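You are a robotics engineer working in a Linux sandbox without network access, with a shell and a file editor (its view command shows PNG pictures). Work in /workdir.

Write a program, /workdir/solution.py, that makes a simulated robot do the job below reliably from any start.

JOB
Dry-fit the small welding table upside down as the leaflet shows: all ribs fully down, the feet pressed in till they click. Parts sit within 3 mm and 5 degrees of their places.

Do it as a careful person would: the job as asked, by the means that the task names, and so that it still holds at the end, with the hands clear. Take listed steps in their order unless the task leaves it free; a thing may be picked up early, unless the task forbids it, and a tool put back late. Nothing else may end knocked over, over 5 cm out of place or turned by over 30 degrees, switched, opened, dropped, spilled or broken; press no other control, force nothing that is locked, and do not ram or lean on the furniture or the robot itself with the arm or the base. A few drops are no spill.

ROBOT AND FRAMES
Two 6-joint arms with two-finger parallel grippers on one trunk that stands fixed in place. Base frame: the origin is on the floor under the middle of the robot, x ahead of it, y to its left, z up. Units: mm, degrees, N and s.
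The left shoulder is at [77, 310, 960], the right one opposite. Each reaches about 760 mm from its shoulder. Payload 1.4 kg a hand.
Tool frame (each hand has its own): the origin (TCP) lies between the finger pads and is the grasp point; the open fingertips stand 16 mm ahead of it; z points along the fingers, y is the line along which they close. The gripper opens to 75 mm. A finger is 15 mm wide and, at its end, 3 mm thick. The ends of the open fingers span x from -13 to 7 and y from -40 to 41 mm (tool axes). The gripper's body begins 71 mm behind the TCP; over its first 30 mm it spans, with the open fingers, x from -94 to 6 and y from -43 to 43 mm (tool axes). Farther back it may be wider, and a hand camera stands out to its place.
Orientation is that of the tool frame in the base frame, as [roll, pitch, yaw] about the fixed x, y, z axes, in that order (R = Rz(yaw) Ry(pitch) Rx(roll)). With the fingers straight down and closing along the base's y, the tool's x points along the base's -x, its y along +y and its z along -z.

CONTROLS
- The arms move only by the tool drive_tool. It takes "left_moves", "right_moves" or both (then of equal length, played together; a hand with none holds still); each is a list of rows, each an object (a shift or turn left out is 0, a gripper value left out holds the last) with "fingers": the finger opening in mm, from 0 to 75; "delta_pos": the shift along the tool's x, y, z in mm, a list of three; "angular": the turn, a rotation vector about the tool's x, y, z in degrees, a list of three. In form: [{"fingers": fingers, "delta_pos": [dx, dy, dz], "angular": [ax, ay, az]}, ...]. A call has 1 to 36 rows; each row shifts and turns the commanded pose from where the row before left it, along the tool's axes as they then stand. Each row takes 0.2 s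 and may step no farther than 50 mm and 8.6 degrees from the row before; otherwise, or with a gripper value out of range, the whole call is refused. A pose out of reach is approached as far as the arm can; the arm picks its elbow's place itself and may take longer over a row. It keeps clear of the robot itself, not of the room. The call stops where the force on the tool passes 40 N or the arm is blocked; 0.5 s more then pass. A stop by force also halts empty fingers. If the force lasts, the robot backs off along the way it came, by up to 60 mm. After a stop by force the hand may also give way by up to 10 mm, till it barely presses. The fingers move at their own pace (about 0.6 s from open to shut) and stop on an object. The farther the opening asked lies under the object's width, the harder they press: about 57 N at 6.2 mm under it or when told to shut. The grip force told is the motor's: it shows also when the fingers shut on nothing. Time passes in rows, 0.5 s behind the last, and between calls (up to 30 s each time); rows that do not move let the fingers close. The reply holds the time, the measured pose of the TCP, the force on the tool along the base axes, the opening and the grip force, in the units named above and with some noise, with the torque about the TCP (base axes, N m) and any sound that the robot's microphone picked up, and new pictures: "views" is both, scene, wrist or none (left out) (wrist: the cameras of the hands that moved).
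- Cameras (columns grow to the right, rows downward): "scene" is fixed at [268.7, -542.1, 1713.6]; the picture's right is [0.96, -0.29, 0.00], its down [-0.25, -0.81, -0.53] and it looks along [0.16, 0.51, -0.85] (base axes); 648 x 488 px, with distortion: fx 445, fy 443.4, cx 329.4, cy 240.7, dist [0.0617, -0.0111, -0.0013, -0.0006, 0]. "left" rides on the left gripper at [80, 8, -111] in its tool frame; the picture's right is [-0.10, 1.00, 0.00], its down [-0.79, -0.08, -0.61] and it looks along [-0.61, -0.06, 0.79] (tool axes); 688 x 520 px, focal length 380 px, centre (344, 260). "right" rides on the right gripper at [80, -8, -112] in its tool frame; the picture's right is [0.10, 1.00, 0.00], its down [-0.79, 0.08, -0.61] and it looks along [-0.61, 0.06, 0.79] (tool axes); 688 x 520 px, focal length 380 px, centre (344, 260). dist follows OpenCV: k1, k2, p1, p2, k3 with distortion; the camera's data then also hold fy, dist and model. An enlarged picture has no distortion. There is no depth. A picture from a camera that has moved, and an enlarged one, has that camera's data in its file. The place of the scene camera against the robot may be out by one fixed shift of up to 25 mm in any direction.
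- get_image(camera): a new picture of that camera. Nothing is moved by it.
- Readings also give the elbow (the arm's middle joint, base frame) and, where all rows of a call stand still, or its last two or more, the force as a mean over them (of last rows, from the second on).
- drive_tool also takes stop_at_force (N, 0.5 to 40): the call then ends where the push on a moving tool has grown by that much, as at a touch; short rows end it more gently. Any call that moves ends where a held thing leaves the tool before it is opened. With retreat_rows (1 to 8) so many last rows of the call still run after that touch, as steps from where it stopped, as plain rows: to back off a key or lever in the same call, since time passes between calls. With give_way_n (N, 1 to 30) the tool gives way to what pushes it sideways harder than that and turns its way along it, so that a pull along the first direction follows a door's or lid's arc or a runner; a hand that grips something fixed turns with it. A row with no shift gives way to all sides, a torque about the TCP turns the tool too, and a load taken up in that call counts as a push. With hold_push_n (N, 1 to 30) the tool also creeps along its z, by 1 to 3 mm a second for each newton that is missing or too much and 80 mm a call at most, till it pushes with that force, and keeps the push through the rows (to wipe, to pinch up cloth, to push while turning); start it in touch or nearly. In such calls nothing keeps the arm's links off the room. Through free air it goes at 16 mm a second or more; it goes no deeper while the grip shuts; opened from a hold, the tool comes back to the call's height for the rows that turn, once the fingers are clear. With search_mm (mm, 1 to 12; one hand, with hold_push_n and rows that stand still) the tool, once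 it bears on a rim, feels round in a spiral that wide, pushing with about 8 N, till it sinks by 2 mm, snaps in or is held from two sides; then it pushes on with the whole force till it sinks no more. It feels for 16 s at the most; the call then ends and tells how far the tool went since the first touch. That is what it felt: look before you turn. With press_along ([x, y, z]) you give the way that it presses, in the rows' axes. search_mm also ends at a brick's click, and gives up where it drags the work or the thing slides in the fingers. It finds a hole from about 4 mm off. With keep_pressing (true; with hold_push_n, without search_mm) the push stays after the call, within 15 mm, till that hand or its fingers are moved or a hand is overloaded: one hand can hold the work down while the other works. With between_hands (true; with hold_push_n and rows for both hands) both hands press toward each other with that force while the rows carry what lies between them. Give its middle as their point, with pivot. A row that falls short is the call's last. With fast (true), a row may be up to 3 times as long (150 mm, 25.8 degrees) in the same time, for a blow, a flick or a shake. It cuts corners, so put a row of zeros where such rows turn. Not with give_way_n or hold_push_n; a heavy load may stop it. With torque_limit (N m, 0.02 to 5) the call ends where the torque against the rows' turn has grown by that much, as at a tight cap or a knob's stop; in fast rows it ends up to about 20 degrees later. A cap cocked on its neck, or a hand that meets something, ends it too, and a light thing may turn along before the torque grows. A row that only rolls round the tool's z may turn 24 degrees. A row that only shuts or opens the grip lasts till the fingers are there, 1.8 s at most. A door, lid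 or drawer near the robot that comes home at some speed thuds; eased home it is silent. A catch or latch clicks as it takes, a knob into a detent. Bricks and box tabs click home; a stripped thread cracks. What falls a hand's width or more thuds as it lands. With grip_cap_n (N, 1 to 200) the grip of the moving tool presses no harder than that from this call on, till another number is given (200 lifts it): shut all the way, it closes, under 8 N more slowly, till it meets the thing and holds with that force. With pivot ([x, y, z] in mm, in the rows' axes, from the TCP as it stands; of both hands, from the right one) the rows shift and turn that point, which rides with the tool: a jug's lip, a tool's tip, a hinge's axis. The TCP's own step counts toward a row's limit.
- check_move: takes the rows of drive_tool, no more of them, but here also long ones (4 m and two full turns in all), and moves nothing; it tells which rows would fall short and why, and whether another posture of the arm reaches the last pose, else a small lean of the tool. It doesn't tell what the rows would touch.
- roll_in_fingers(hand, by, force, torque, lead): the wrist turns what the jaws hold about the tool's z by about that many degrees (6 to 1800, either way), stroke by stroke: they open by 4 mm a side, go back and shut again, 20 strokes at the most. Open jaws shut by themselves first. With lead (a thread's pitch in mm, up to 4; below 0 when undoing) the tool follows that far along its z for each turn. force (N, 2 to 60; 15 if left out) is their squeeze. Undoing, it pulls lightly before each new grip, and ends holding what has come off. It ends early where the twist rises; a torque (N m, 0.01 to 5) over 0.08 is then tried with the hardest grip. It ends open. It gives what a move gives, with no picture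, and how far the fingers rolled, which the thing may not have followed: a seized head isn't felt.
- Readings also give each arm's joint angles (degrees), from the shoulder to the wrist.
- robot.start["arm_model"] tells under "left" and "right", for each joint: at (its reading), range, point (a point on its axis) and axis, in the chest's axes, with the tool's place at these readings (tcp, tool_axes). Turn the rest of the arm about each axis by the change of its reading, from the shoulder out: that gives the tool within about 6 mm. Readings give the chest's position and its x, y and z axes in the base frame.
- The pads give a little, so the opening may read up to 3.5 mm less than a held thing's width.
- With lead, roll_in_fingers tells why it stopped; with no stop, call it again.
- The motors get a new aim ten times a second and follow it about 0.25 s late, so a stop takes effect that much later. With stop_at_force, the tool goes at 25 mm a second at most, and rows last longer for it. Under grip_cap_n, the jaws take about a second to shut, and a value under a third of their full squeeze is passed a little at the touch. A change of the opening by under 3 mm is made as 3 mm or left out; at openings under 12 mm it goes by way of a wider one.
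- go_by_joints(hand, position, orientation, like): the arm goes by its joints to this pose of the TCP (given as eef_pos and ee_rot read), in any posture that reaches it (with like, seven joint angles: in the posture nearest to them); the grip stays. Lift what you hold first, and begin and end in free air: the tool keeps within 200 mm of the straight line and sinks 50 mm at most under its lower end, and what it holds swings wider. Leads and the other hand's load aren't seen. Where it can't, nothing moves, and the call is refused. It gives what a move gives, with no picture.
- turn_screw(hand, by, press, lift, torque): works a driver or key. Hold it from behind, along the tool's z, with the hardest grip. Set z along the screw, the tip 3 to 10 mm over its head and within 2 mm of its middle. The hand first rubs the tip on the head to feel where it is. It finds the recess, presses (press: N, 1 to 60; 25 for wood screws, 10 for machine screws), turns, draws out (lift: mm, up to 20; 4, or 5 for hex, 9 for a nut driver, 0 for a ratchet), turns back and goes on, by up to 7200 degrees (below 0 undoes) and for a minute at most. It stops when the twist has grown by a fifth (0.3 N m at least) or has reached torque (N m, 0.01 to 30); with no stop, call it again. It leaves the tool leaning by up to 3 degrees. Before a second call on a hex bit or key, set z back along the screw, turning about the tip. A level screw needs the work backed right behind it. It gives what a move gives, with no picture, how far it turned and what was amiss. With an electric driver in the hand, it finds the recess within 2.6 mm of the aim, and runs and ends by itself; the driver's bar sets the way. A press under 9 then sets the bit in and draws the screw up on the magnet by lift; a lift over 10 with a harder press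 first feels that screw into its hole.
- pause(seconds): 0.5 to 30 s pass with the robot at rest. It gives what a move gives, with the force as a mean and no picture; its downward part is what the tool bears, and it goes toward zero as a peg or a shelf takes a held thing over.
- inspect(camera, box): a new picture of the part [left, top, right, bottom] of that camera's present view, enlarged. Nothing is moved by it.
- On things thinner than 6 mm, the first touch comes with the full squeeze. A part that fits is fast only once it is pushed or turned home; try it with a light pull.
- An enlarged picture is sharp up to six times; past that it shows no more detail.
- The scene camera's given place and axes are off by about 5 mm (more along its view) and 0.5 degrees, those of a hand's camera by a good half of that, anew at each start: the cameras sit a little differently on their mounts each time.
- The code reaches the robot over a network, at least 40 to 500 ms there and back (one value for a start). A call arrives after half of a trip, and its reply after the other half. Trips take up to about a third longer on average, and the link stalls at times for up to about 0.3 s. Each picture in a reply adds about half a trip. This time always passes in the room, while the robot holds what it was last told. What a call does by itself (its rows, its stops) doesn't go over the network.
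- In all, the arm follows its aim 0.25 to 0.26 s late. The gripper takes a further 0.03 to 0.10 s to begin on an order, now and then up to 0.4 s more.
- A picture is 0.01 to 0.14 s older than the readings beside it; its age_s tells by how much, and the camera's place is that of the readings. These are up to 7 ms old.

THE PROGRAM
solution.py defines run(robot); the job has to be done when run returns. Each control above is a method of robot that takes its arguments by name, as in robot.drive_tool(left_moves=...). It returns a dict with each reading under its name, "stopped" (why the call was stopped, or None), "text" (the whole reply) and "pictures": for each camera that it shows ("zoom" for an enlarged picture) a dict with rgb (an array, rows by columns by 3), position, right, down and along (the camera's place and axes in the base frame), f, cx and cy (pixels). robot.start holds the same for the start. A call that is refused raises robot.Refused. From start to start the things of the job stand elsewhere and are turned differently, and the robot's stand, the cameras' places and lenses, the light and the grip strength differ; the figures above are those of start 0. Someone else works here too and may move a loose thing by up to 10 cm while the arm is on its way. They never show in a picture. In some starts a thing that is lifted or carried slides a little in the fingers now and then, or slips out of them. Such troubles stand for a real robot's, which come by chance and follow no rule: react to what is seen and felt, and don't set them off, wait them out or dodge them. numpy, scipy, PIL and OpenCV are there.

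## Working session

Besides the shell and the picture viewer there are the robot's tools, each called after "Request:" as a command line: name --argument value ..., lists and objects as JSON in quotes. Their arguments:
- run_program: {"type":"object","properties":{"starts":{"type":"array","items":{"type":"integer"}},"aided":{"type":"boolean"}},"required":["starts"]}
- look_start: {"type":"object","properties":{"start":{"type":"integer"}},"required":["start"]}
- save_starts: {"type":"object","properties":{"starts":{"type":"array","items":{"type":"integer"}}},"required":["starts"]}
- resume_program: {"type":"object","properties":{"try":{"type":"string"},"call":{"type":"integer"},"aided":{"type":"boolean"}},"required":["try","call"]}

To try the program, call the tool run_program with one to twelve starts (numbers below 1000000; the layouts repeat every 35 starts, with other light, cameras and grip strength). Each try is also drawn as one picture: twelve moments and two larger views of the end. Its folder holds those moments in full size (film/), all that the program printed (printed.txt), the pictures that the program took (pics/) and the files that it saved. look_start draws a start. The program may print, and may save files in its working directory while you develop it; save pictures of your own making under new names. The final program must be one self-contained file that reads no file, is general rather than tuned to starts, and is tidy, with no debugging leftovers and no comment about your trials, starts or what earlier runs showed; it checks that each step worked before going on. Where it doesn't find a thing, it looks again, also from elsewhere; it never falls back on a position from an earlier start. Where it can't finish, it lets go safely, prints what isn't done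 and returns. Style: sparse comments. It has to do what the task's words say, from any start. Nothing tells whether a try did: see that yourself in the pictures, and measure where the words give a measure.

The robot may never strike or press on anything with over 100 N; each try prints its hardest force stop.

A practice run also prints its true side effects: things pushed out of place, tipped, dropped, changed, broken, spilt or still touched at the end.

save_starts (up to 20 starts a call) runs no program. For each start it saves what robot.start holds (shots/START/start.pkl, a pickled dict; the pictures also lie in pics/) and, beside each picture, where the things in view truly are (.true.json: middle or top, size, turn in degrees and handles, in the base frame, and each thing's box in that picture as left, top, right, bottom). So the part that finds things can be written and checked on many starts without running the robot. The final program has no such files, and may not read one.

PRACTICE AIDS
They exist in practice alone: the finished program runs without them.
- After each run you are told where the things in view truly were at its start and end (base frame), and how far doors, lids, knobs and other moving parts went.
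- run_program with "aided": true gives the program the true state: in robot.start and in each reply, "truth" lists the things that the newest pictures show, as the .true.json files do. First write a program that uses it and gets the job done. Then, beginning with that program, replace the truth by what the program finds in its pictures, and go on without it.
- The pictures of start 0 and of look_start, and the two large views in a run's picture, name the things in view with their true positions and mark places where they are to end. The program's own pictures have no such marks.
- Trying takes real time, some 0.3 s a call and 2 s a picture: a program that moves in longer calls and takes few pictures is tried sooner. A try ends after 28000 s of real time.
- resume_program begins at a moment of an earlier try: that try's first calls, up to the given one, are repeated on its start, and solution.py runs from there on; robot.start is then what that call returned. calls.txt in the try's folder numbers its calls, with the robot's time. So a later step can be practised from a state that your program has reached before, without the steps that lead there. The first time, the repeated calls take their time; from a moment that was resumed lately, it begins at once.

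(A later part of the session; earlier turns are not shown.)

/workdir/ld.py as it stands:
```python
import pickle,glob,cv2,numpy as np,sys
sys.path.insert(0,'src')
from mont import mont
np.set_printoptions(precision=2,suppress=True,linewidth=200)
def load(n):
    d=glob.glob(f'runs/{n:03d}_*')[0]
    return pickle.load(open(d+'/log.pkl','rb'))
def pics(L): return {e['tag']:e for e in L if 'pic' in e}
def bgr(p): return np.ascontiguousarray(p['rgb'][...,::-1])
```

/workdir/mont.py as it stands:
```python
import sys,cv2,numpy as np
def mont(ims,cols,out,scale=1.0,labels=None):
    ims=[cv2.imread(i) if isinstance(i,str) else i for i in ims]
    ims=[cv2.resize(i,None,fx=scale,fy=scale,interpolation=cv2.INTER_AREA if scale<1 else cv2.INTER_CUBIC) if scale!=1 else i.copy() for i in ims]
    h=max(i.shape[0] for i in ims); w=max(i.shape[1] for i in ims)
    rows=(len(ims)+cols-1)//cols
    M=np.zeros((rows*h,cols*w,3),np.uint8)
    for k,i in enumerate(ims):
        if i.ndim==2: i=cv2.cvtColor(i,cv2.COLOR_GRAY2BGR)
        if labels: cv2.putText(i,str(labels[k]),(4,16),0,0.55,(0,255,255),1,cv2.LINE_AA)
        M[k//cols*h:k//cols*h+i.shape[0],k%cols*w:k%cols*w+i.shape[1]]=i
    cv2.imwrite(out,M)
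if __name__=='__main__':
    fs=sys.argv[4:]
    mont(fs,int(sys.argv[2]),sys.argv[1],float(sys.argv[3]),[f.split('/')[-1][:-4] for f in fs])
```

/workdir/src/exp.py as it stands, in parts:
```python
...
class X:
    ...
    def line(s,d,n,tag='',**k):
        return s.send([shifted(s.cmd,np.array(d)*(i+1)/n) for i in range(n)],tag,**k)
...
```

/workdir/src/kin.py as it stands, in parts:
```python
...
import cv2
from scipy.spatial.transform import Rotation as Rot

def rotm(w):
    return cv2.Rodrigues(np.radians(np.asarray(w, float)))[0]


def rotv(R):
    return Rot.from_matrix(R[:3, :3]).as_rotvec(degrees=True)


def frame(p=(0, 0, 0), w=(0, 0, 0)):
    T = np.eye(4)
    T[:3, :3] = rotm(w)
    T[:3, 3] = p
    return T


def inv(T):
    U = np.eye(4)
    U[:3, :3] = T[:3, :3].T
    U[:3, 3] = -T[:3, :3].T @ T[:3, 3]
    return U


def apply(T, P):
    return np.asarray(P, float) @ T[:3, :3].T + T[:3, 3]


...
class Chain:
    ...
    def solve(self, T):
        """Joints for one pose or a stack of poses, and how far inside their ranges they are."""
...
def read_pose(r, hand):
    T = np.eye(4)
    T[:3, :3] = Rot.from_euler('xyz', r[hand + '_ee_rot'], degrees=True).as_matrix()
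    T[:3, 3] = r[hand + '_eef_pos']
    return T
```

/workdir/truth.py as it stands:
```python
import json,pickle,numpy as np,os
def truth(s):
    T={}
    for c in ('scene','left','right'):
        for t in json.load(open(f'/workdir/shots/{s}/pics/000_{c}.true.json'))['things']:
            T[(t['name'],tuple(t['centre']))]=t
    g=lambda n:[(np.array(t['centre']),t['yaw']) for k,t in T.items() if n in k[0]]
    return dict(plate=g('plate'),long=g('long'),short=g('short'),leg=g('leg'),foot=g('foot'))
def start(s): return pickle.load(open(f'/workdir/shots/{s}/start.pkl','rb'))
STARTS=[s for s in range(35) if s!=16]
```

View /workdir/v/m.png

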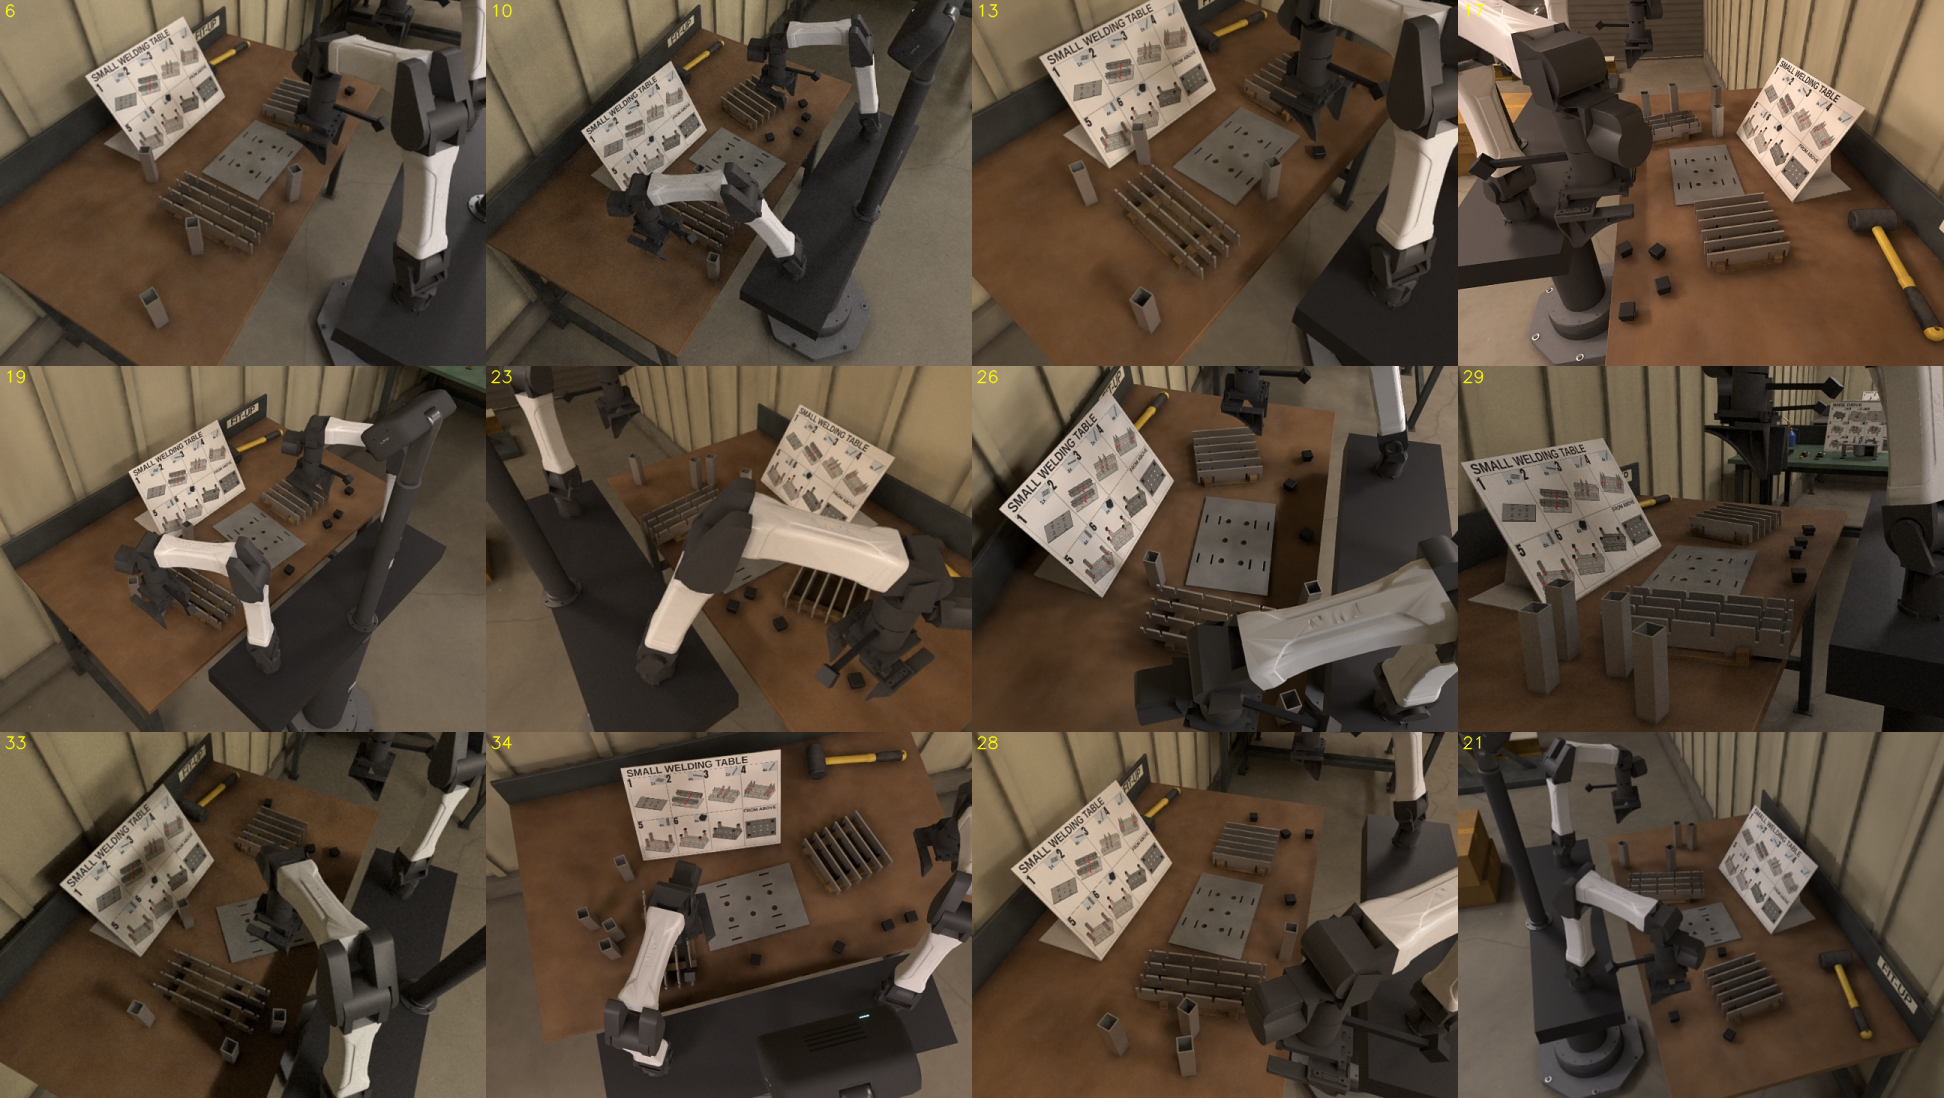

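```bash
cd /workdir; cat > src/shapes.py <<'E'


BENCH = 740.0
LONG_Y = (-85.0, -49.5, 49.5, 85.0)
CROSS_X = (-133.0, -97.5, -32.5, 32.5, 97.5, 133.0)


class Shape:
    """Short pieces of a part's sharp edges, with their two faces' normals, and boxes that fill it."""

    def __init__(self, boxes):
        self.boxes = np.array(boxes, float).reshape(-1, 2, 3)
        self.pieces = np.zeros((0, 13))

    def edge(self, a, b, n1, n2, convex=True, step=5.0):
        n = max(1, round(np.linalg.norm(b - a) / step))
        rows = [np.r_[a + (b - a) * (i + 0.5) / n, (b - a) / n, n1, n2, convex] for i in range(n)]
        self.pieces = np.vstack([self.pieces, rows])

    def prism(self, outline, low, high, axes=np.eye(3), caps=(1, -1), sides=True):
        u, v, w = np.asarray(axes, float)
        P = [x * u + y * v for x, y in outline]
        N = [np.cross(b - a, w) / np.linalg.norm(b - a) for a, b in zip(P, P[1:] + P[:1])]
        for i, (a, b) in enumerate(zip(P, P[1:] + P[:1])):
            for cap in caps:
                h = w * (high if cap > 0 else low)
                self.edge(a + h, b + h, N[i], cap * w)
            if sides and N[i] @ N[i - 1] < 0.8:
                self.edge(a + w * low, a + w * high, N[i - 1], N[i], np.cross(N[i - 1], N[i]) @ w > 0)
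        return self


def rect(w, h, x=0.0, y=0.0):
    return [(x + a * w / 2, y + b * h / 2) for a, b in ((-1, -1), (1, -1), (1, 1), (-1, 1))]


def plate_shape():
    s = Shape([[(-150, -100, -6), (150, 100, 0)]]).prism(rect(300, 200), -6, 0, caps=(1,), sides=False)
    for x in (-66, 66):
        for y in LONG_Y:
            s.prism(rect(30.6, 6, x, y)[::-1], -6, 0, caps=(1,), sides=False)
    for x in (-66, 0, 66):
        for y in (-25, 25):
            ring = [(x + 8.1 * np.cos(a), y - 8.1 * np.sin(a)) for a in np.radians(range(0, 360, 30))]
            s.prism(ring, -6, 0, caps=(1,), sides=False)
    return s


def rib_shape(half, notches, up):
    """Origin in the middle of the top edge; the notches open upward (with tabs below) or downward."""
    z, d = (0, -1) if up else (-44, 1)
    cut = [(x + a, z + d * b) for x in notches for a, b in ((-5, 0), (-3, 4), (-3, 22.5), (3, 22.5), (3, 4), (5, 0))]
    tabs = [(x + a, -44 - b) for x in (-66, 66) for a, b in ((-15, 0), (-15, 3.5), (-13.5, 5), (13.5, 5), (15, 3.5), (15, 0))]
    lower, upper = (tabs, cut) if up else (cut, [])
    outline = [(-half, -44), *lower, (half, -44), (half, 0), *upper[::-1], (-half, 0)]
    ends = [-half, *[x + a for x in notches for a in (-4, 4)], half]
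    boxes = [[(a, -2.5, -44), (b, 2.5, 0)] for a, b in zip(ends[::2], ends[1::2])]
    boxes.append([(-half, -2.5, -44 if up else -21.5), (half, 2.5, -22.5 if up else 0)])
    if up:
        boxes += [[(x - 14, -2.5, -49), (x + 14, 2.5, -40)] for x in (-66, 66)]
    return Shape(boxes).prism(outline, -2.5, 2.5, [(1, 0, 0), (0, 0, 1), (0, -1, 0)])


def leg_shape():
    s = Shape([[(-15, -15, -120), (15, 15, 0)]]).prism(rect(30, 30), -120, 0)
    return s.prism(rect(26, 26)[::-1], -120, 0, caps=(1,), sides=False)


def foot_shape():
    s = Shape([[(-15, -15, -10), (15, 15, 0)], [(-12.5, -12.5, -24), (12.5, 12.5, -9)]])
    return s.prism(rect(29.4, 29.4), -9.7, -0.3).prism(rect(25, 25), -24, -10, caps=(-1,))


SHAPES = {'plate': plate_shape(), 'long': rib_shape(145, CROSS_X, True), 'cross': rib_shape(95, LONG_Y, False),
          'leg': leg_shape(), 'foot': foot_shape()}
E
cat > src/fit.py <<'E'


def twist(T):
    return np.r_[T[:3, 3], rotv(T)]


def spread(*sigmas):
    return np.diag(np.square(np.array(sigmas, float)))


class Node:
    """A pose on its parent, with the value and covariance (own axes, mm and degrees) expected of it."""

    def __init__(self, T, cov=None, parent=None):
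        self.parent = parent
        self.expect(T, cov)

    def expect(self, T, cov):
        self.T, self.T0, self.cov, self.post = T.copy(), T.copy(), cov, cov

    def chain(self):
        return (self.parent.chain() if self.parent else []) + [self]

    @property
    def world(self):
        return self.parent.world @ self.T if self.parent else self.T


class Part(Node):
    def __init__(self, kind, T, cov=None, parent=None):
        super().__init__(T, cov, parent)
        self.kind, self.shape = kind, SHAPES[kind]


def gripper_hulls(gap):
    """Convex pieces of the fingers and the gripper's body, in the tool frame."""
    levels = [(16.5, -4, 3), (-6, -16, 7.5), (-58, -70, 24), (-72, -94, 26)]
    hulls = [[(x, y, z) for x in (-94, 14) for y in (-52, 52) for z in (-62, -90)]]
    for side in (-1, 1):
        for pair in zip(levels, levels[1:]):
            hulls.append([(x, side * (gap / 2 + y), z) for z, back, thick in pair for x in (back, 7) for y in (0, thick)])
    return np.array(hulls, float)


class View:
    """A hand camera's picture; tool is the node of that hand's true pose."""

    def __init__(self, picture, tool, mount, gap):
        self.rgb, self.tool, self.mount = picture['rgb'], tool, mount
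        self.f, self.centre = picture['f'], np.array([picture['cx'], picture['cy']]) - 0.5
        self.log = cv2.GaussianBlur(np.log(self.rgb.astype(np.float32) + 12), (0, 0), 0.7)
        self.size = np.array(self.rgb.shape[1::-1])
        mask = np.zeros(self.rgb.shape[:2], np.uint8)
        for hull in gripper_hulls(gap):
            cv2.fillConvexPoly(mask, cv2.convexHull(self.pixels(apply(inv(mount), hull)).astype(np.int32)), 1)
        grow = 2 * int(self.f / 65) + 1
        self.clear = cv2.dilate(mask, np.ones((grow, grow), np.uint8)) == 0

    @property
    def camera(self):
        return self.tool.world @ self.mount

    def pixels(self, P):
        return self.centre + self.f * P[..., :2] / np.maximum(P[..., 2:], 5)

    def project(self, P):
        return self.pixels(apply(inv(self.camera), P))

    def shows(self, uv, border=3):
        inside = np.all((uv > border) & (uv < self.size - 1 - border), -1)
        ij = np.clip(uv, 0, self.size - 1).astype(int)
        return inside & self.clear[ij[..., 1], ij[..., 0]]


def hidden(P, eye, parts, shrink=0.25):
    """Which of the points P are behind a part when seen from the eye."""
    out = np.zeros(len(P), bool)
    for part in parts:
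        U = inv(part.world)
        o, d = apply(U, eye), (P - eye) @ U[:3, :3].T
        d = 1 / np.where(np.abs(d) < 1e-6, 1e-6, d)
        boxes = part.shape.boxes + [[shrink], [-shrink]]
        todo = np.flatnonzero(~out)
        for B in (np.array([[boxes[:, 0].min(0), boxes[:, 1].max(0)]]), boxes):
            a, b = (B[:, 0] - o) * d[todo, None], (B[:, 1] - o) * d[todo, None]
            near, far = np.minimum(a, b).max(-1), np.maximum(a, b).min(-1)
            todo = todo[((near < far) & (near < 1) & (far > 0)).any(1)]
        out[todo] = True
    return out


class Edges:
    """The edge pieces of some parts that a view should show, and the picture's edges beside each."""

    def __init__(self, view, parts, screens):
        self.view, self.parts = view, parts
        eye, rows = view.camera[:3, 3], []
        for k, part in enumerate(parts):
            S, W = part.shape.pieces, part.world
            ray = apply(inv(W), eye) - S[:, :3]
            a, b = (S[:, 6:9] * ray).sum(1) > 0, (S[:, 9:12] * ray).sum(1) > 0
            S = S[np.where(S[:, 12] > 0, a | b, a & b)]
            rows.append(np.c_[np.full(len(S), k), S[:, :3], apply(W, S[:, :3]), S[:, 3:6] @ W[:3, :3].T])
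        R = np.vstack(rows)
        a, b = view.project(R[:, 4:7] - R[:, 7:] / 2), view.project(R[:, 4:7] + R[:, 7:] / 2)
        ahead = apply(inv(view.camera), R[:, 4:7])[:, 2] > 25
        keep = np.flatnonzero(ahead & view.shows(a) & view.shows(b) & (np.linalg.norm(b - a, axis=1) > 1.5))
        keep = keep[~hidden(R[keep, 4:7], eye, screens)]
        uv, along = view.project(R[keep, 4:7]), (b - a)[keep]
        length = np.linalg.norm(along, axis=1)
        normal = along[:, ::-1] * [-1, 1] / length[:, None]
        i, j = cKDTree(uv).query_pairs(10, output_type='ndarray').T
        apart = np.abs(((uv[j] - uv[i]) * normal[i]).sum(1))
        beside = np.abs(((uv[j] - uv[i]) * along[i]).sum(1)) < 0.6 * length[i] ** 2
        merged = beside & (apart > 0.5) & (apart < 2.2) & (np.abs((normal[i] * normal[j]).sum(1)) > 0.9)
        alone = np.ones(len(keep), bool)
        alone[i[merged]] = alone[j[merged]] = False
        self.owner, self.local = R[keep[alone], 0].astype(int), R[keep[alone], 1:4]
        self.uv, self.along, self.normal = uv[alone], along[alone], normal[alone]
        self.weight = np.clip(length[alone] / 8, 0.25, 1)

    def search(self, reach, keep=6):
        self.peak, self.strength = np.zeros((2, len(self.uv), keep))
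        if not len(self.uv):
            return
        t = np.arange(-reach - 2, reach + 3)
        at = self.uv[:, None] + self.normal[:, None] * t[:, None]
        profile = 0
        for s in np.linspace(-0.36, 0.36, 5):
            grid = (at + s * self.along[:, None]).astype(np.float32)
            profile = profile + cv2.remap(self.view.log, grid, None, cv2.INTER_LINEAR, borderMode=cv2.BORDER_REPLICATE) / 5
        d = (profile[:, 2:] - profile[:, :-2]) / 2
        grey = d.mean(-1)
        g = np.sqrt(grey ** 2 + 2 * ((d - grey[..., None]) ** 2).mean(-1))
        a, b, c = g[:, :-2], g[:, 1:-1], g[:, 2:]
        top = np.where((b > a) & (b >= c) & self.view.shows(at[:, 2:-2], 1), b, 0)
        place = t[2:-2] + 0.5 * (a - c) / np.minimum(a - 2 * b + c, -1e-6)
        best = np.argsort(-top, 1)[:, :keep]
        top = np.take_along_axis(top, best, 1)
        self.peak = np.take_along_axis(place, best, 1)
        self.strength = top ** 2 / (top ** 2 + 0.018 ** 2) * (0.6 + 0.4 * top / (top[:, :1] + 1e-6))

    def linear(self, nodes):
        """How far each piece now lies from where it was sought, and how that changes with the nodes."""
        view, U = self.view, inv(self.view.camera)
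        P, J = np.zeros((len(self.uv), 3)), np.zeros((len(self.uv), 6 * len(nodes)))
        for k, part in enumerate(self.parts):
            P[self.owner == k] = apply(U @ part.world, self.local[self.owner == k])
        n = self.normal
        grad = view.f / P[:, 2:] * np.c_[n, -(n * P[:, :2]).sum(1) / P[:, 2]]
        for i, node in enumerate(nodes):
            sign = np.array([float(node in p.chain()) for p in self.parts])[self.owner] - (node is view.tool)
            M = U @ node.world
            J[:, 6 * i:6 * i + 6] = sign[:, None] * np.c_[grad @ M[:3, :3], np.radians(np.cross(P - M[:3, 3], grad)) @ M[:3, :3]]
        return ((view.pixels(P) - self.uv) * n).sum(1), J

    def match(self, parts=None, within=1.2):
        """The share of the pieces that lie on an edge of the picture, and their number."""
        off = self.peak - self.linear([])[0][:, None]
        good = ((np.abs(off) < within) & (self.strength > 0.2)).any(1)
        use = np.isin(self.owner, [k for k, p in enumerate(self.parts) if parts is None or p in parts])
        w = self.weight[use]
        return float(w @ good[use] / max(w.sum(), 1e-6)), float(w.sum())


def best_offset(t0, J, peak, strength, weight, reach, rng):
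    """Anneals over the whitened offset z for the most edge under the pieces at t0 + J z."""
    if len(t0) > 350:
        pick = rng.choice(len(t0), 350, replace=False)
        t0, J, peak, strength, weight = t0[pick], J[pick], peak[pick], strength[pick], weight[pick]
    _, s, Vt = np.linalg.svd(np.vstack([J / np.sqrt(len(J)), 1e-4 * np.eye(J.shape[1])]), full_matrices=False)
    A = (J @ Vt.T).astype(np.float32)
    grid = np.arange(-reach - 3, reach + 3.1, 0.5)
    base = np.arange(len(t0)) * len(grid)
    Z = rng.normal(size=(2500, len(s))) * np.minimum(1, 3 * s) * 1.2
    blur = max(s[0] / 3, 1.2)
    while True:
        table = (strength[..., None] * np.exp(-0.5 * ((grid - peak[..., None]) / blur) ** 2)).max(1)
        table = ((table - 0.5 * table.mean(1, keepdims=True)) * weight[:, None]).astype(np.float32).ravel()
        for _ in range(2):
            index = np.clip((t0 - grid[0] + Z.astype(np.float32) @ A.T) * 2 + 0.5, 0, len(grid) - 1).astype(np.int32)
            score = table[base + index].sum(1) - 0.5 * (Z ** 2).sum(1)
            elite = []
            for i in np.argsort(-score)[:300]:
                if not elite or np.linalg.norm((Z[elite] - Z[i]) * s, axis=1).min() > 0.6 * blur:
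                    elite.append(i)
                    if len(elite) == 24:
                        break
            top = Z[elite]
            step = np.minimum(0.55 * blur / s, 0.6)
            Z = np.vstack([top, np.repeat(top, 36, 0) + rng.normal(size=(36 * len(top), len(s))) * step])
        if blur < 1.0:
            return top[0] @ Vt
        blur /= 1.6


def fit(views, parts, nodes, screens=None, search=True):
    """Moves the nodes till the parts' edges lie on those of the views. Returns the views' Edges."""
    screens = parts if screens is None else screens
    cov = block_diag(*[n.cov for n in nodes])
    prior, rng = np.linalg.inv(cov), np.random.default_rng(0)

    def step(delta):
        for n, d in zip(nodes, delta.reshape(-1, 6)):
            n.T = n.T @ frame(d[:3], d[3:])

    def gather(sets):
        t, J = (np.concatenate(x) for x in zip(*[e.linear(nodes) for e in sets]))
        return (t, J, *(np.concatenate([getattr(e, k) for e in sets]) for k in ('peak', 'strength', 'weight')))

    root = np.linalg.cholesky(block_diag(*[n.post for n in nodes]))
    for scale in (1.0, 0.3) if search else ():
        sets = [Edges(v, parts, screens) for v in views]
        sigma = np.concatenate([np.linalg.norm(e.linear(nodes)[1] @ root, axis=1) for e in sets]) * scale
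        if len(sigma) < 4 or np.percentile(sigma, 90) < 0.8:
            break
        reach = int(np.clip(3 * np.percentile(sigma, 90), 6, 90))
        for e in sets:
            e.search(reach, 6 + reach // 10)
        t, J, peak, strength, weight = gather(sets)
        step(scale * root @ best_offset(t, scale * J @ root, peak, strength, weight, reach, rng))
    for widths in ((2.0, 1.4, 1.0), (1.0, 0.8, 0.7, 0.7)):
        sets = [Edges(v, parts, screens) for v in views]
        for e in sets:
            e.search(6, 4)
        for width in widths:
            t, J, peak, strength, weight = gather(sets)
            off = peak - t[:, None]
            like = strength * np.exp(-0.5 * (off / width) ** 2)
            pick = like.argmax(1)[:, None]
            off, like = np.take_along_axis(off, pick, 1)[:, 0], np.take_along_axis(like, pick, 1)[:, 0]
            w = weight * like / (like + 0.15) / 0.8 ** 2
            H = J.T @ (J * w[:, None]) + prior
            step(np.linalg.solve(H, J.T @ (w * off) - prior @ np.concatenate([twist(inv(n.T0) @ n.T) for n in nodes])))
    post = np.linalg.inv(H)
    for i, n in enumerate(nodes):
        n.post = post[6 * i:6 * i + 6, 6 * i:6 * i + 6]
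    return sets
E
sed -i 's/^from scipy.spatial.transform import Rotation as Rot/from scipy.linalg import block_diag\nfrom scipy.spatial import cKDTree\nfrom scipy.spatial.transform import Rotation as Rot/' src/kin.py
cat > dev.py <<'E'
import os
os.environ['OMP_NUM_THREADS']='1'; os.environ['OPENBLAS_NUM_THREADS']='1'
from ld import *
from truth import *
import time
for _f in ('kin','shapes','fit'): exec(compile(open(f'/workdir/src/{_f}.py').read(),_f,'exec'))
def campose(p):
    C=np.eye(4); C[:3,:3]=rotm(rotv(np.c_[p['right'],p['down'],p['along']])); C[:3,3]=p['position']; return C
def draw(v,sets=None,k=1.0,gain=1.5,mask=True):
    im=cv2.convertScaleAbs(np.ascontiguousarray(v.rgb[...,::-1]),alpha=gain)
    if mask: 
        cs,_=cv2.findContours((~v.clear).astype(np.uint8),cv2.RETR_LIST,cv2.CHAIN_APPROX_SIMPLE); cv2.drawContours(im,cs,-1,(255,128,0),1)
    if k!=1: im=cv2.resize(im,None,fx=k,fy=k,interpolation=cv2.INTER_CUBIC)
    for e in sets or []:
        if e.view is not v or not len(e.uv): continue
        t=e.linear([])[0]; good=((np.abs(e.peak-t[:,None])<1.2)&(e.strength>.2)).any(1)
        for uv,a,n,tt,g in zip(e.uv,e.along,e.normal,t,good):
            p=(uv+n*tt+.5)*k-.5
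            cv2.line(im,tuple(np.round((p-a*k*.25)*16).astype(int)),tuple(np.round((p+a*k*.25)*16).astype(int)),(0,255,0) if g else (0,0,255),1,cv2.LINE_AA,4)
    return im
def mkview(e,cov=None,tool=None):
    T=read_pose(e['r'],e['h']); 
    return View(e['pic'],tool or Node(T,spread(6,6,6,2.5,2.5,2.5) if cov is None else cov),inv(T)@campose(e['pic']),e['r'][e['h']+'_finger_gap'])
E
cat > t5.py <<'E'
from dev import *
P=pics(load(8)); P.update(pics(load(10))); ims=[]
pl=Part('plate',frame([540,7,746],[0,0,38]))
for k in ['p1','p2','p3','p4','p5','p6','p7','P','L']:
    v=mkview(P[k]); t=time.time(); S=fit([v],[pl],[v.tool]); T0=v.tool.T0; T=v.tool.T
    print(k,'%.2fs'%(time.time()-t),np.array(S[0].match()),'dpos',T[:3,3]-T0[:3,3],'drot',rotv(T@inv(T0)),'tool',rotv(inv(T0)@T),np.sqrt(np.diag(v.tool.post)))
    ims.append(draw(v,S))
mont(ims[:6],3,'v/m.png',0.9)
E
python3 t5.py
```

```text
p1 0.07s [  0.98 200.07] dpos [-1.69 -2.42  2.3 ] drot [-0.8  -1.81 -0.49] tool [-0.13 -1.97  0.52] [0.48 0.83 0.47 0.15 0.12 0.07]
p2 0.05s [  0.99 229.57] dpos [-2.05 -0.77  2.14] drot [-0.74 -1.75 -0.47] tool [-0.11 -1.88  0.52] [0.26 0.38 0.18 0.1  0.09 0.05]
p3 0.04s [  0.99 209.29] dpos [-1.69  0.82  2.44] drot [-0.82 -1.81 -0.37] tool [-0.72 -1.78  0.64] [0.16 0.23 0.15 0.07 0.07 0.05]
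p4 0.04s [  1.   188.68] dpos [-2.47 -0.19  2.39] drot [-0.42 -1.64 -0.53] tool [-0.19 -1.63  0.68] [0.22 0.26 0.14 0.08 0.09 0.05]
p5 0.05s [  0.93 194.89] dpos [-2.14 -4.14  2.18] drot [-0.18 -1.06 -0.46] tool [ 0.86 -0.73  0.32] [0.34 0.39 0.61 0.16 0.09 0.07]
p6 0.05s [  0.97 190.72] dpos [-0.86 -2.86  2.87] drot [-1.34 -1.48 -0.6 ] tool [-1.64 -0.76  1.04] [0.45 0.43 0.41 0.12 0.13 0.08]
p7 0.04s [  0.96 227.31] dpos [-2.53  1.08  2.93] drot [-0.66 -1.81 -0.44] tool [-0.41 -1.81  0.69] [0.11 0.15 0.12 0.06 0.06 0.04]
P 0.04s [  0.99 213.17] dpos [-2.71  0.75  2.69] drot [-0.44 -1.72 -0.35] tool [-0.27 -1.71  0.51] [0.15 0.17 0.12 0.06 0.07 0.04]
L 0.03s [ 1.   37.82] dpos [-0.77 -3.15  1.62] drot [-0.62 -1.2  -0.74] tool [1.48 0.17 0.37] [2.66 1.6  2.86 0.51 0.88 0.35]
```

View /workdir/v/m.png

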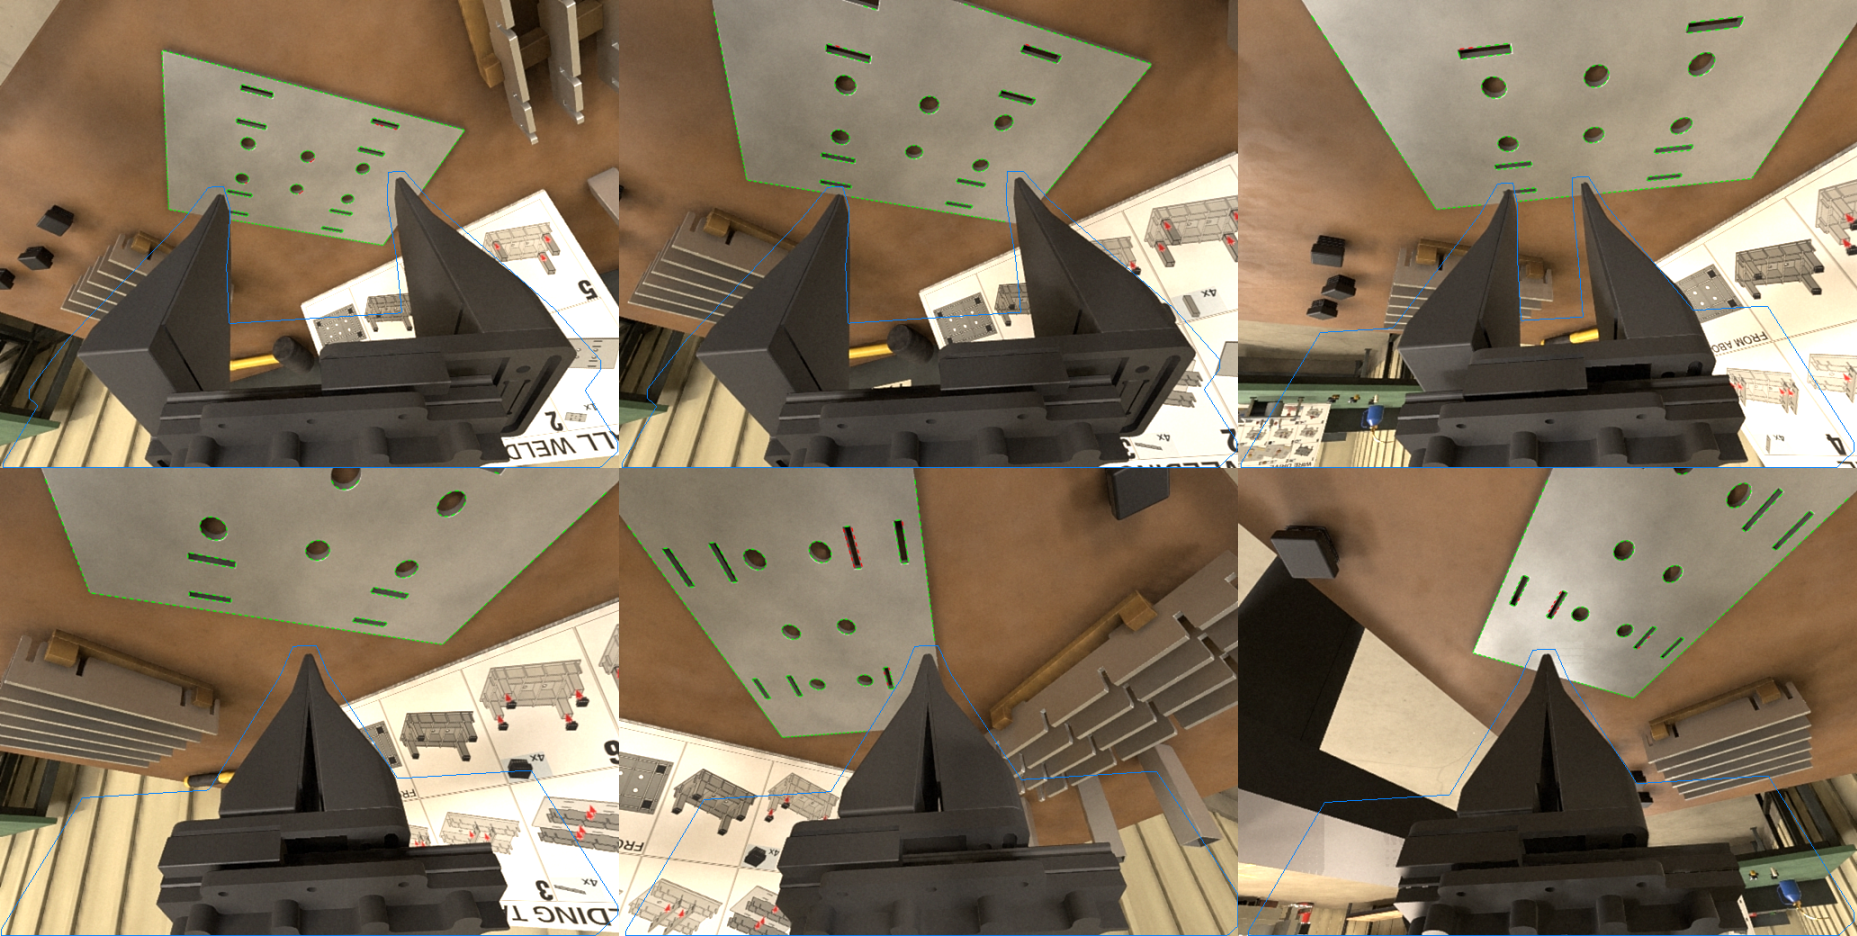

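```bash
cd /workdir; cat >> dev.py <<'E'
def resid(sets,kind,key,minpx=1.0,within=3.5):
    D={}
    for e in sets:
        if not len(e.uv): continue
        e.search(9,4); t=e.linear([])[0]; off=e.peak-t[:,None]; like=e.strength*np.exp(-.5*(off/within)**2); k=like.argmax(1); off=off[np.arange(len(k)),k]
        for i in range(len(k)):
            p=e.parts[e.owner[i]]
            if p.kind!=kind or like[i,k[i]]<.3: continue
            S=p.shape.pieces; row=S[np.abs(S[:,:3]-e.local[i]).sum(1).argmin()]
            for n in (row[6:9],row[9:12]):
                kk=key(row[:3],n)
                if kk is None: continue
                a=e.view.project(apply(p.world,[row[:3],row[:3]+n*.1])); g=(a[1]-a[0])@e.normal[i]*10
                if abs(g)>minpx: D.setdefault(kk,[]).append(off[i]/g)
    for k in sorted(D):
        if len(D[k])>2: print(k,'%.2f sd %.2f n %d'%(np.median(D[k]),np.std(D[k]),len(D[k])),end=' | ')
    print()
E
cat > t6.py <<'E'
from dev import *
P=pics(load(8)); P.update(pics(load(10))); ims=[]
pl=Part('plate',frame([540,7,746],[0,0,38])); SS=[]
for ks in [['p1'],['p2'],['p3','p3z'],['p4'],['p5'],['p6'],['p7'],['P','P0','P1']]:
    v=mkview(P[ks[0]]); fit([v],[pl],[v.tool]); vs=[v]+[mkview(P[k],tool=v.tool) for k in ks[1:]]; SS+=fit(vs,[pl],[v.tool],search=False)
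def key(p,n):
    if abs(n[0])>.99 and abs(p[1])>40 or abs(p[0])>149 and abs(n[0])>.99: return ('x',round(abs(p[0]),1),int(n[0]*np.sign(p[0])))
    if abs(n[1])>.99 and abs(p[1])>40: return ('y',round(abs(p[1]),1),int(n[1]*np.sign(p[1])))
    if abs(p[1])<40 and abs(p[0])<100 and abs(n[2])<.1: return ('hole',int(round(n[0]*np.sign(p[0])))*(abs(p[0])>20),int(round(n[1]*np.sign(p[1]))))
resid(SS,'plate',key)
t=truth(5)
for kind,name,top,groups in (('long','long',797,[['L','L1','L2'],['rack2'],['rack3','rack3z']]),('cross','short',792,[['S','S1','S2']])):
  SS=[]
  for ks in groups:
    ribs=[Part(kind,frame([*p[:2],top],[0,0,y]),spread(.7,.7,.2,1.5,.1,.4)) for p,y in t[name]]
    v=mkview(P[ks[0]]); fit([v],ribs,[v.tool]); vs=[v]+[mkview(P[k],tool=v.tool) for k in ks[1:]]; S=fit(vs,ribs,[v.tool]+ribs); SS+=S
    ims+=[draw(x,S) for x in vs[-2:]]; print(ks,[twist(inv(r.T0)@r.T) for r in ribs][-2:])
  def key(p,n):
    if abs(n[0])>.99: return ('x',round(abs(p[0]),1),int(n[0]*np.sign(p[0])))
    if abs(n[2])>.99: return ('z',round(p[2],1),int(n[2]))
    if abs(n[1])<.1: return ('ch',round(abs(p[0])),round(p[2],1))
  resid(SS,kind,key)
mont(ims[:2]+ims[3:],3,'v/m.png',0.9)
E
python3 t6.py | sed 's/np.float64//g'
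```

```text
('hole', np.int64(-1), -1) 0.12 sd 0.21 n 26 | ('hole', np.int64(-1), 0) 0.15 sd 0.20 n 57 | ('hole', np.int64(-1), 1) 0.15 sd 0.25 n 29 | ('hole', np.int64(0), -1) 0.14 sd 0.24 n 110 | ('hole', np.int64(0), 0) 0.13 sd 0.14 n 62 | ('hole', np.int64(0), 1) 0.11 sd 0.19 n 122 | ('hole', np.int64(1), -1) 0.14 sd 0.24 n 30 | ('hole', np.int64(1), 0) 0.15 sd 0.19 n 61 | ('hole', np.int64(1), 1) 0.13 sd 0.16 n 30 | ('x', (50.7), 1) 0.18 sd 0.14 n 48 | ('x', (81.3), -1) 0.18 sd 0.14 n 41 | ('x', (150.0), 1) 0.04 sd 0.09 n 254 | ('y', (46.5), 1) 0.05 sd 0.44 n 124 | ('y', (52.5), -1) 0.74 sd 0.24 n 114 | ('y', (82.0), 1) 0.36 sd 0.42 n 71 | ('y', (88.0), -1) 0.60 sd 0.15 n 64 | ('y', (100.0), 1) 0.08 sd 0.08 n 254 | 
['L', 'L1', 'L2'] [array([ 0.44,  0.22, -0.09,  0.84,  0.02,  0.  ]), array([0.12, 0.72, 0.1 , 0.66, 0.03, 0.  ])]
['rack2'] [array([ 0.46, -0.12,  0.02,  0.26,  0.  ,  0.01]), array([-0.11,  0.71, -0.  , -0.03, -0.01, -0.09])]
['rack3', 'rack3z'] [array([ 0.16, -0.09,  0.01,  0.13, -0.  , -0.  ]), array([ 0.09,  0.45,  0.01, -0.27, -0.02,  0.06])]
('ch', 28, (-2.0)) 0.59 sd 0.75 n 29 | ('ch', 28, (0.0)) 0.71 sd 0.55 n 35 | ('ch', 36, (-2.0)) 0.66 sd 0.48 n 20 | ('ch', 38, (0.0)) 0.75 sd 0.30 n 17 | ('ch', 52, (-48.2)) 0.61 sd 0.66 n 7 | ('ch', 92, (0.0)) 0.75 sd 0.48 n 18 | ('ch', 94, (-2.0)) 0.53 sd 0.24 n 12 | ('ch', 102, (-2.0)) 0.37 sd 0.34 n 15 | ('ch', 102, (0.0)) 0.41 sd 0.15 n 8 | ('ch', 128, (0.0)) 0.88 sd 0.62 n 14 | ('ch', 129, (-2.0)) 0.38 sd 0.33 n 9 | ('ch', 137, (-2.0)) 0.36 sd 0.69 n 15 | ('ch', 138, (0.0)) 0.70 sd 0.12 n 8 | ('x', (29.5), 1) 0.15 sd 0.53 n 109 | ('x', (35.5), -1) 0.11 sd 0.39 n 114 | ('x', (51.0), -1) 0.01 sd 0.85 n 7 | ('x', (94.5), 1) 0.25 sd 0.30 n 33 | ('x', (100.5), -1) -0.05 sd 0.47 n 46 | ('x', (130.0), 1) 0.05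 sd 0.21 n 36 | ('x', (136.0), -1) 0.05 sd 0.37 n 76 | ('x', (145.0), 1) -1.90 sd 1.15 n 51 | ('z', (-49.0), -1) 0.50 sd 0.61 n 13 | ('z', (-44.0), -1) -0.06 sd 0.37 n 73 | ('z', (-22.5), 1) -0.03 sd 0.39 n 62 | ('z', (0.0), 1) -0.01 sd 0.45 n 499 | 
['S', 'S1', 'S2'] [array([-0.26, -0.27, -0.1 , -0.49,  0.06,  0.02]), array([-0.4 , -0.03,  0.06,  0.42, -0.05, -0.15])]
('ch', 46, (-42.0)) 0.13 sd 0.32 n 7 | ('ch', 54, (-42.0)) 0.80 sd 0.59 n 14 | ('ch', 81, (-42.0)) 0.04 sd 0.41 n 4 | ('ch', 89, (-42.0)) -0.97 sd 0.69 n 12 | ('x', (46.5), 1) -0.02 sd 0.65 n 50 | ('x', (52.5), -1) 0.39 sd 0.28 n 43 | ('x', (82.0), 1) 0.43 sd 0.25 n 15 | ('x', (88.0), -1) 0.15 sd 0.23 n 36 | ('x', (95.0), 1) 0.21 sd 0.34 n 153 | ('z', (-44.0), -1) -0.06 sd 0.41 n 27 | ('z', (-21.5), -1) -0.33 sd 0.20 n 10 | ('z', (0.0), 1) -0.02 sd 0.14 n 234 | 
```

View /workdir/v/m.png

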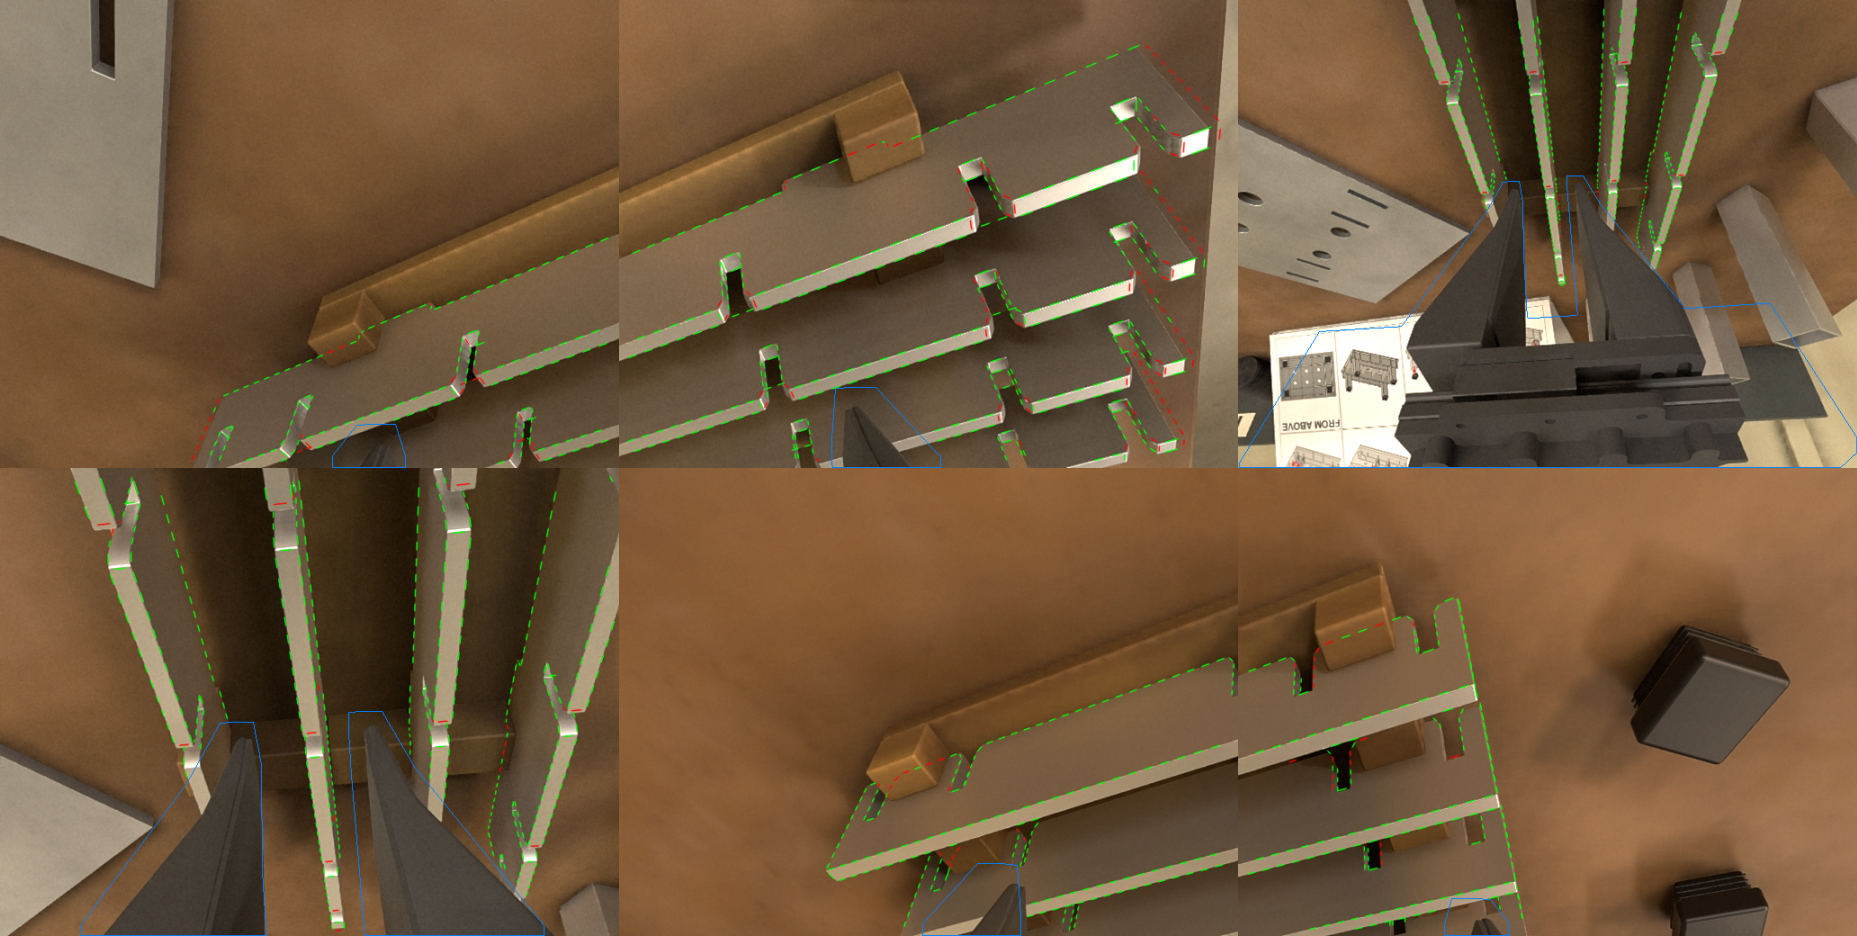

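```bash
cd /workdir; sed -i 's/^LONG_Y = .*/LONG_Y = (-85.0, -49.3, 49.3, 85.0)/; s/^CROSS_X = .*/CROSS_X = (-135.0, -99.3, -33.0, 33.0, 99.3, 135.0)/; s/rect(30.6, 6, x, y)/rect(30.3, 5.3, x, y)/; s/8\.1 \* np/8.0 * np/g; s/((-5, 0), (-3, 4), (-3, 22.5), (3, 22.5), (3, 4), (5, 0))/((-4.3, 0), (-2.8, 3), (-2.8, 22.3), (2.8, 22.3), (2.8, 3), (4.3, 0))/' src/shapes.py
cat >> t6.py <<'E'
def rectify(v,T,x0,x1,z0,z1,k):
    X,Z=np.meshgrid(np.arange(x0,x1,1/k),np.arange(z1,z0,-1/k)); y=2.5*np.sign(apply(inv(T),v.camera[:3,3])[1])
    uv=v.project(apply(T,np.stack([X,0*X+y,Z],-1))).astype(np.float32)
    im=cv2.convertScaleAbs(cv2.remap(v.rgb[...,::-1].copy(),uv,None,cv2.INTER_CUBIC),alpha=1.8)
    for x in range(x0,x1,5): cv2.line(im,((x-x0)*k,0),((x-x0)*k,8),(0,255,255)); cv2.putText(im,str(x),((x-x0)*k-8,20),0,.35,(0,255,255))
    for z in range(z0,z1,5): cv2.line(im,(0,(z1-z)*k),(8,(z1-z)*k),(0,255,255)); cv2.putText(im,str(z),(10,(z1-z)*k+3),0,.35,(0,255,255))
    return im
a=rectify(SS[-1].view,ribs[-1].world,-100,-20,-50,5,10)
v=mkview(P['L']); ribs=[Part('long',frame([*p[:2],797],[0,0,y]),spread(.7,.7,.2,1.5,.1,.4)) for p,y in t['long']]; fit([v],ribs,[v.tool]); vs=[v]+[mkview(P[k],tool=v.tool) for k in ('L1','L2')]; fit(vs,ribs,[v.tool]+ribs)
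b=rectify(vs[2],ribs[0].world,-150,-20,-55,5,10)
mont([b,a],1,'v/m.png')
E
python3 t6.py | sed 's/np.float64//g; s/np.int64//g' | grep -v array
```

```text
('hole', (-1), -1) 0.05 sd 0.21 n 26 | ('hole', (-1), 0) 0.08 sd 0.19 n 57 | ('hole', (-1), 1) 0.06 sd 0.23 n 29 | ('hole', (0), -1) 0.06 sd 0.22 n 111 | ('hole', (0), 0) 0.05 sd 0.13 n 62 | ('hole', (0), 1) 0.03 sd 0.17 n 122 | ('hole', (1), -1) 0.06 sd 0.21 n 30 | ('hole', (1), 0) 0.06 sd 0.18 n 61 | ('hole', (1), 1) 0.03 sd 0.14 n 30 | ('x', (50.8), 1) 0.03 sd 0.12 n 48 | ('x', (81.2), -1) 0.04 sd 0.14 n 41 | ('x', (150.0), 1) 0.03 sd 0.08 n 255 | ('y', (46.6), 1) -0.09 sd 0.43 n 124 | ('y', (52.0), -1) 0.19 sd 0.17 n 114 | ('y', (82.4), 1) -0.01 sd 0.23 n 71 | ('y', (87.6), -1) 0.21 sd 0.17 n 64 | ('y', (100.0), 1) 0.07 sd 0.08 n 254 | 
('ch', 29, (-1.5)) -0.04 sd 0.64 n 28 | ('ch', 29, (0.0)) -0.00 sd 0.64 n 35 | ('ch', 37, (-1.5)) 0.01 sd 0.49 n 23 | ('ch', 37, (0.0)) -0.05 sd 0.34 n 18 | ('ch', 52, (-48.2)) 0.19 sd 0.69 n 7 | ('ch', 95, (0.0)) 0.02 sd 0.32 n 16 | ('ch', 96, (-1.5)) -0.13 sd 0.51 n 17 | ('ch', 103, (-1.5)) 0.03 sd 0.29 n 15 | ('ch', 104, (0.0)) -0.19 sd 0.22 n 8 | ('ch', 131, (-1.5)) -0.01 sd 0.55 n 11 | ('ch', 131, (0.0)) 0.03 sd 0.86 n 8 | ('ch', 139, (-1.5)) -0.03 sd 0.33 n 16 | ('ch', 139, (0.0)) -0.37 sd 0.15 n 8 | ('x', (30.2), 1) -0.09 sd 0.82 n 103 | ('x', (35.8), -1) -0.07 sd 0.39 n 112 | ('x', (51.0), -1) 0.49 sd 0.48 n 5 | ('x', (81.0), 1) -0.22 sd 0.44 n 3 | ('x', (96.5), 1) -0.03 sd 0.26 n 31 | ('x', (102.1), -1) 0.01 sd 0.52 n 46 | ('x', (132.2), 1) -0.22 sd 0.19 n 34 | ('x', (137.8), -1) -0.09 sd 0.47 n 76 | ('x', (145.0), 1) -0.03 sd 0.29 n 87 | ('z', (-49.0), -1) 0.51 sd 0.44 n 15 | ('z', (-44.0), -1) -0.04 sd 0.27 n 72 | ('z', (-22.3), 1) -0.15 sd 0.44 n 61 | ('z', (0.0), 1) 0.01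 sd 0.25 n 503 | 
('ch', 46, (-42.5)) -0.24 sd 0.15 n 7 | ('ch', 53, (-42.5)) 0.12 sd 0.47 n 14 | ('ch', 54, (-44.0)) 0.03 sd 0.11 n 4 | ('ch', 81, (-42.5)) -0.17 sd 0.11 n 4 | ('ch', 89, (-44.0)) -1.66 sd 0.07 n 4 | ('ch', 89, (-42.5)) -1.35 sd 0.74 n 12 | ('x', (46.5), 1) -0.06 sd 0.69 n 44 | ('x', (52.1), -1) 0.12 sd 0.21 n 39 | ('x', (82.2), 1) 0.25 sd 0.23 n 13 | ('x', (87.8), -1) 0.00 sd 0.15 n 34 | ('x', (95.0), 1) 0.12 sd 0.22 n 146 | ('z', (-44.0), -1) 0.07 sd 1.04 n 63 | ('z', (-21.7), -1) -0.27 sd 0.08 n 9 | ('z', (0.0), 1) -0.02 sd 0.12 n 254 | 
```

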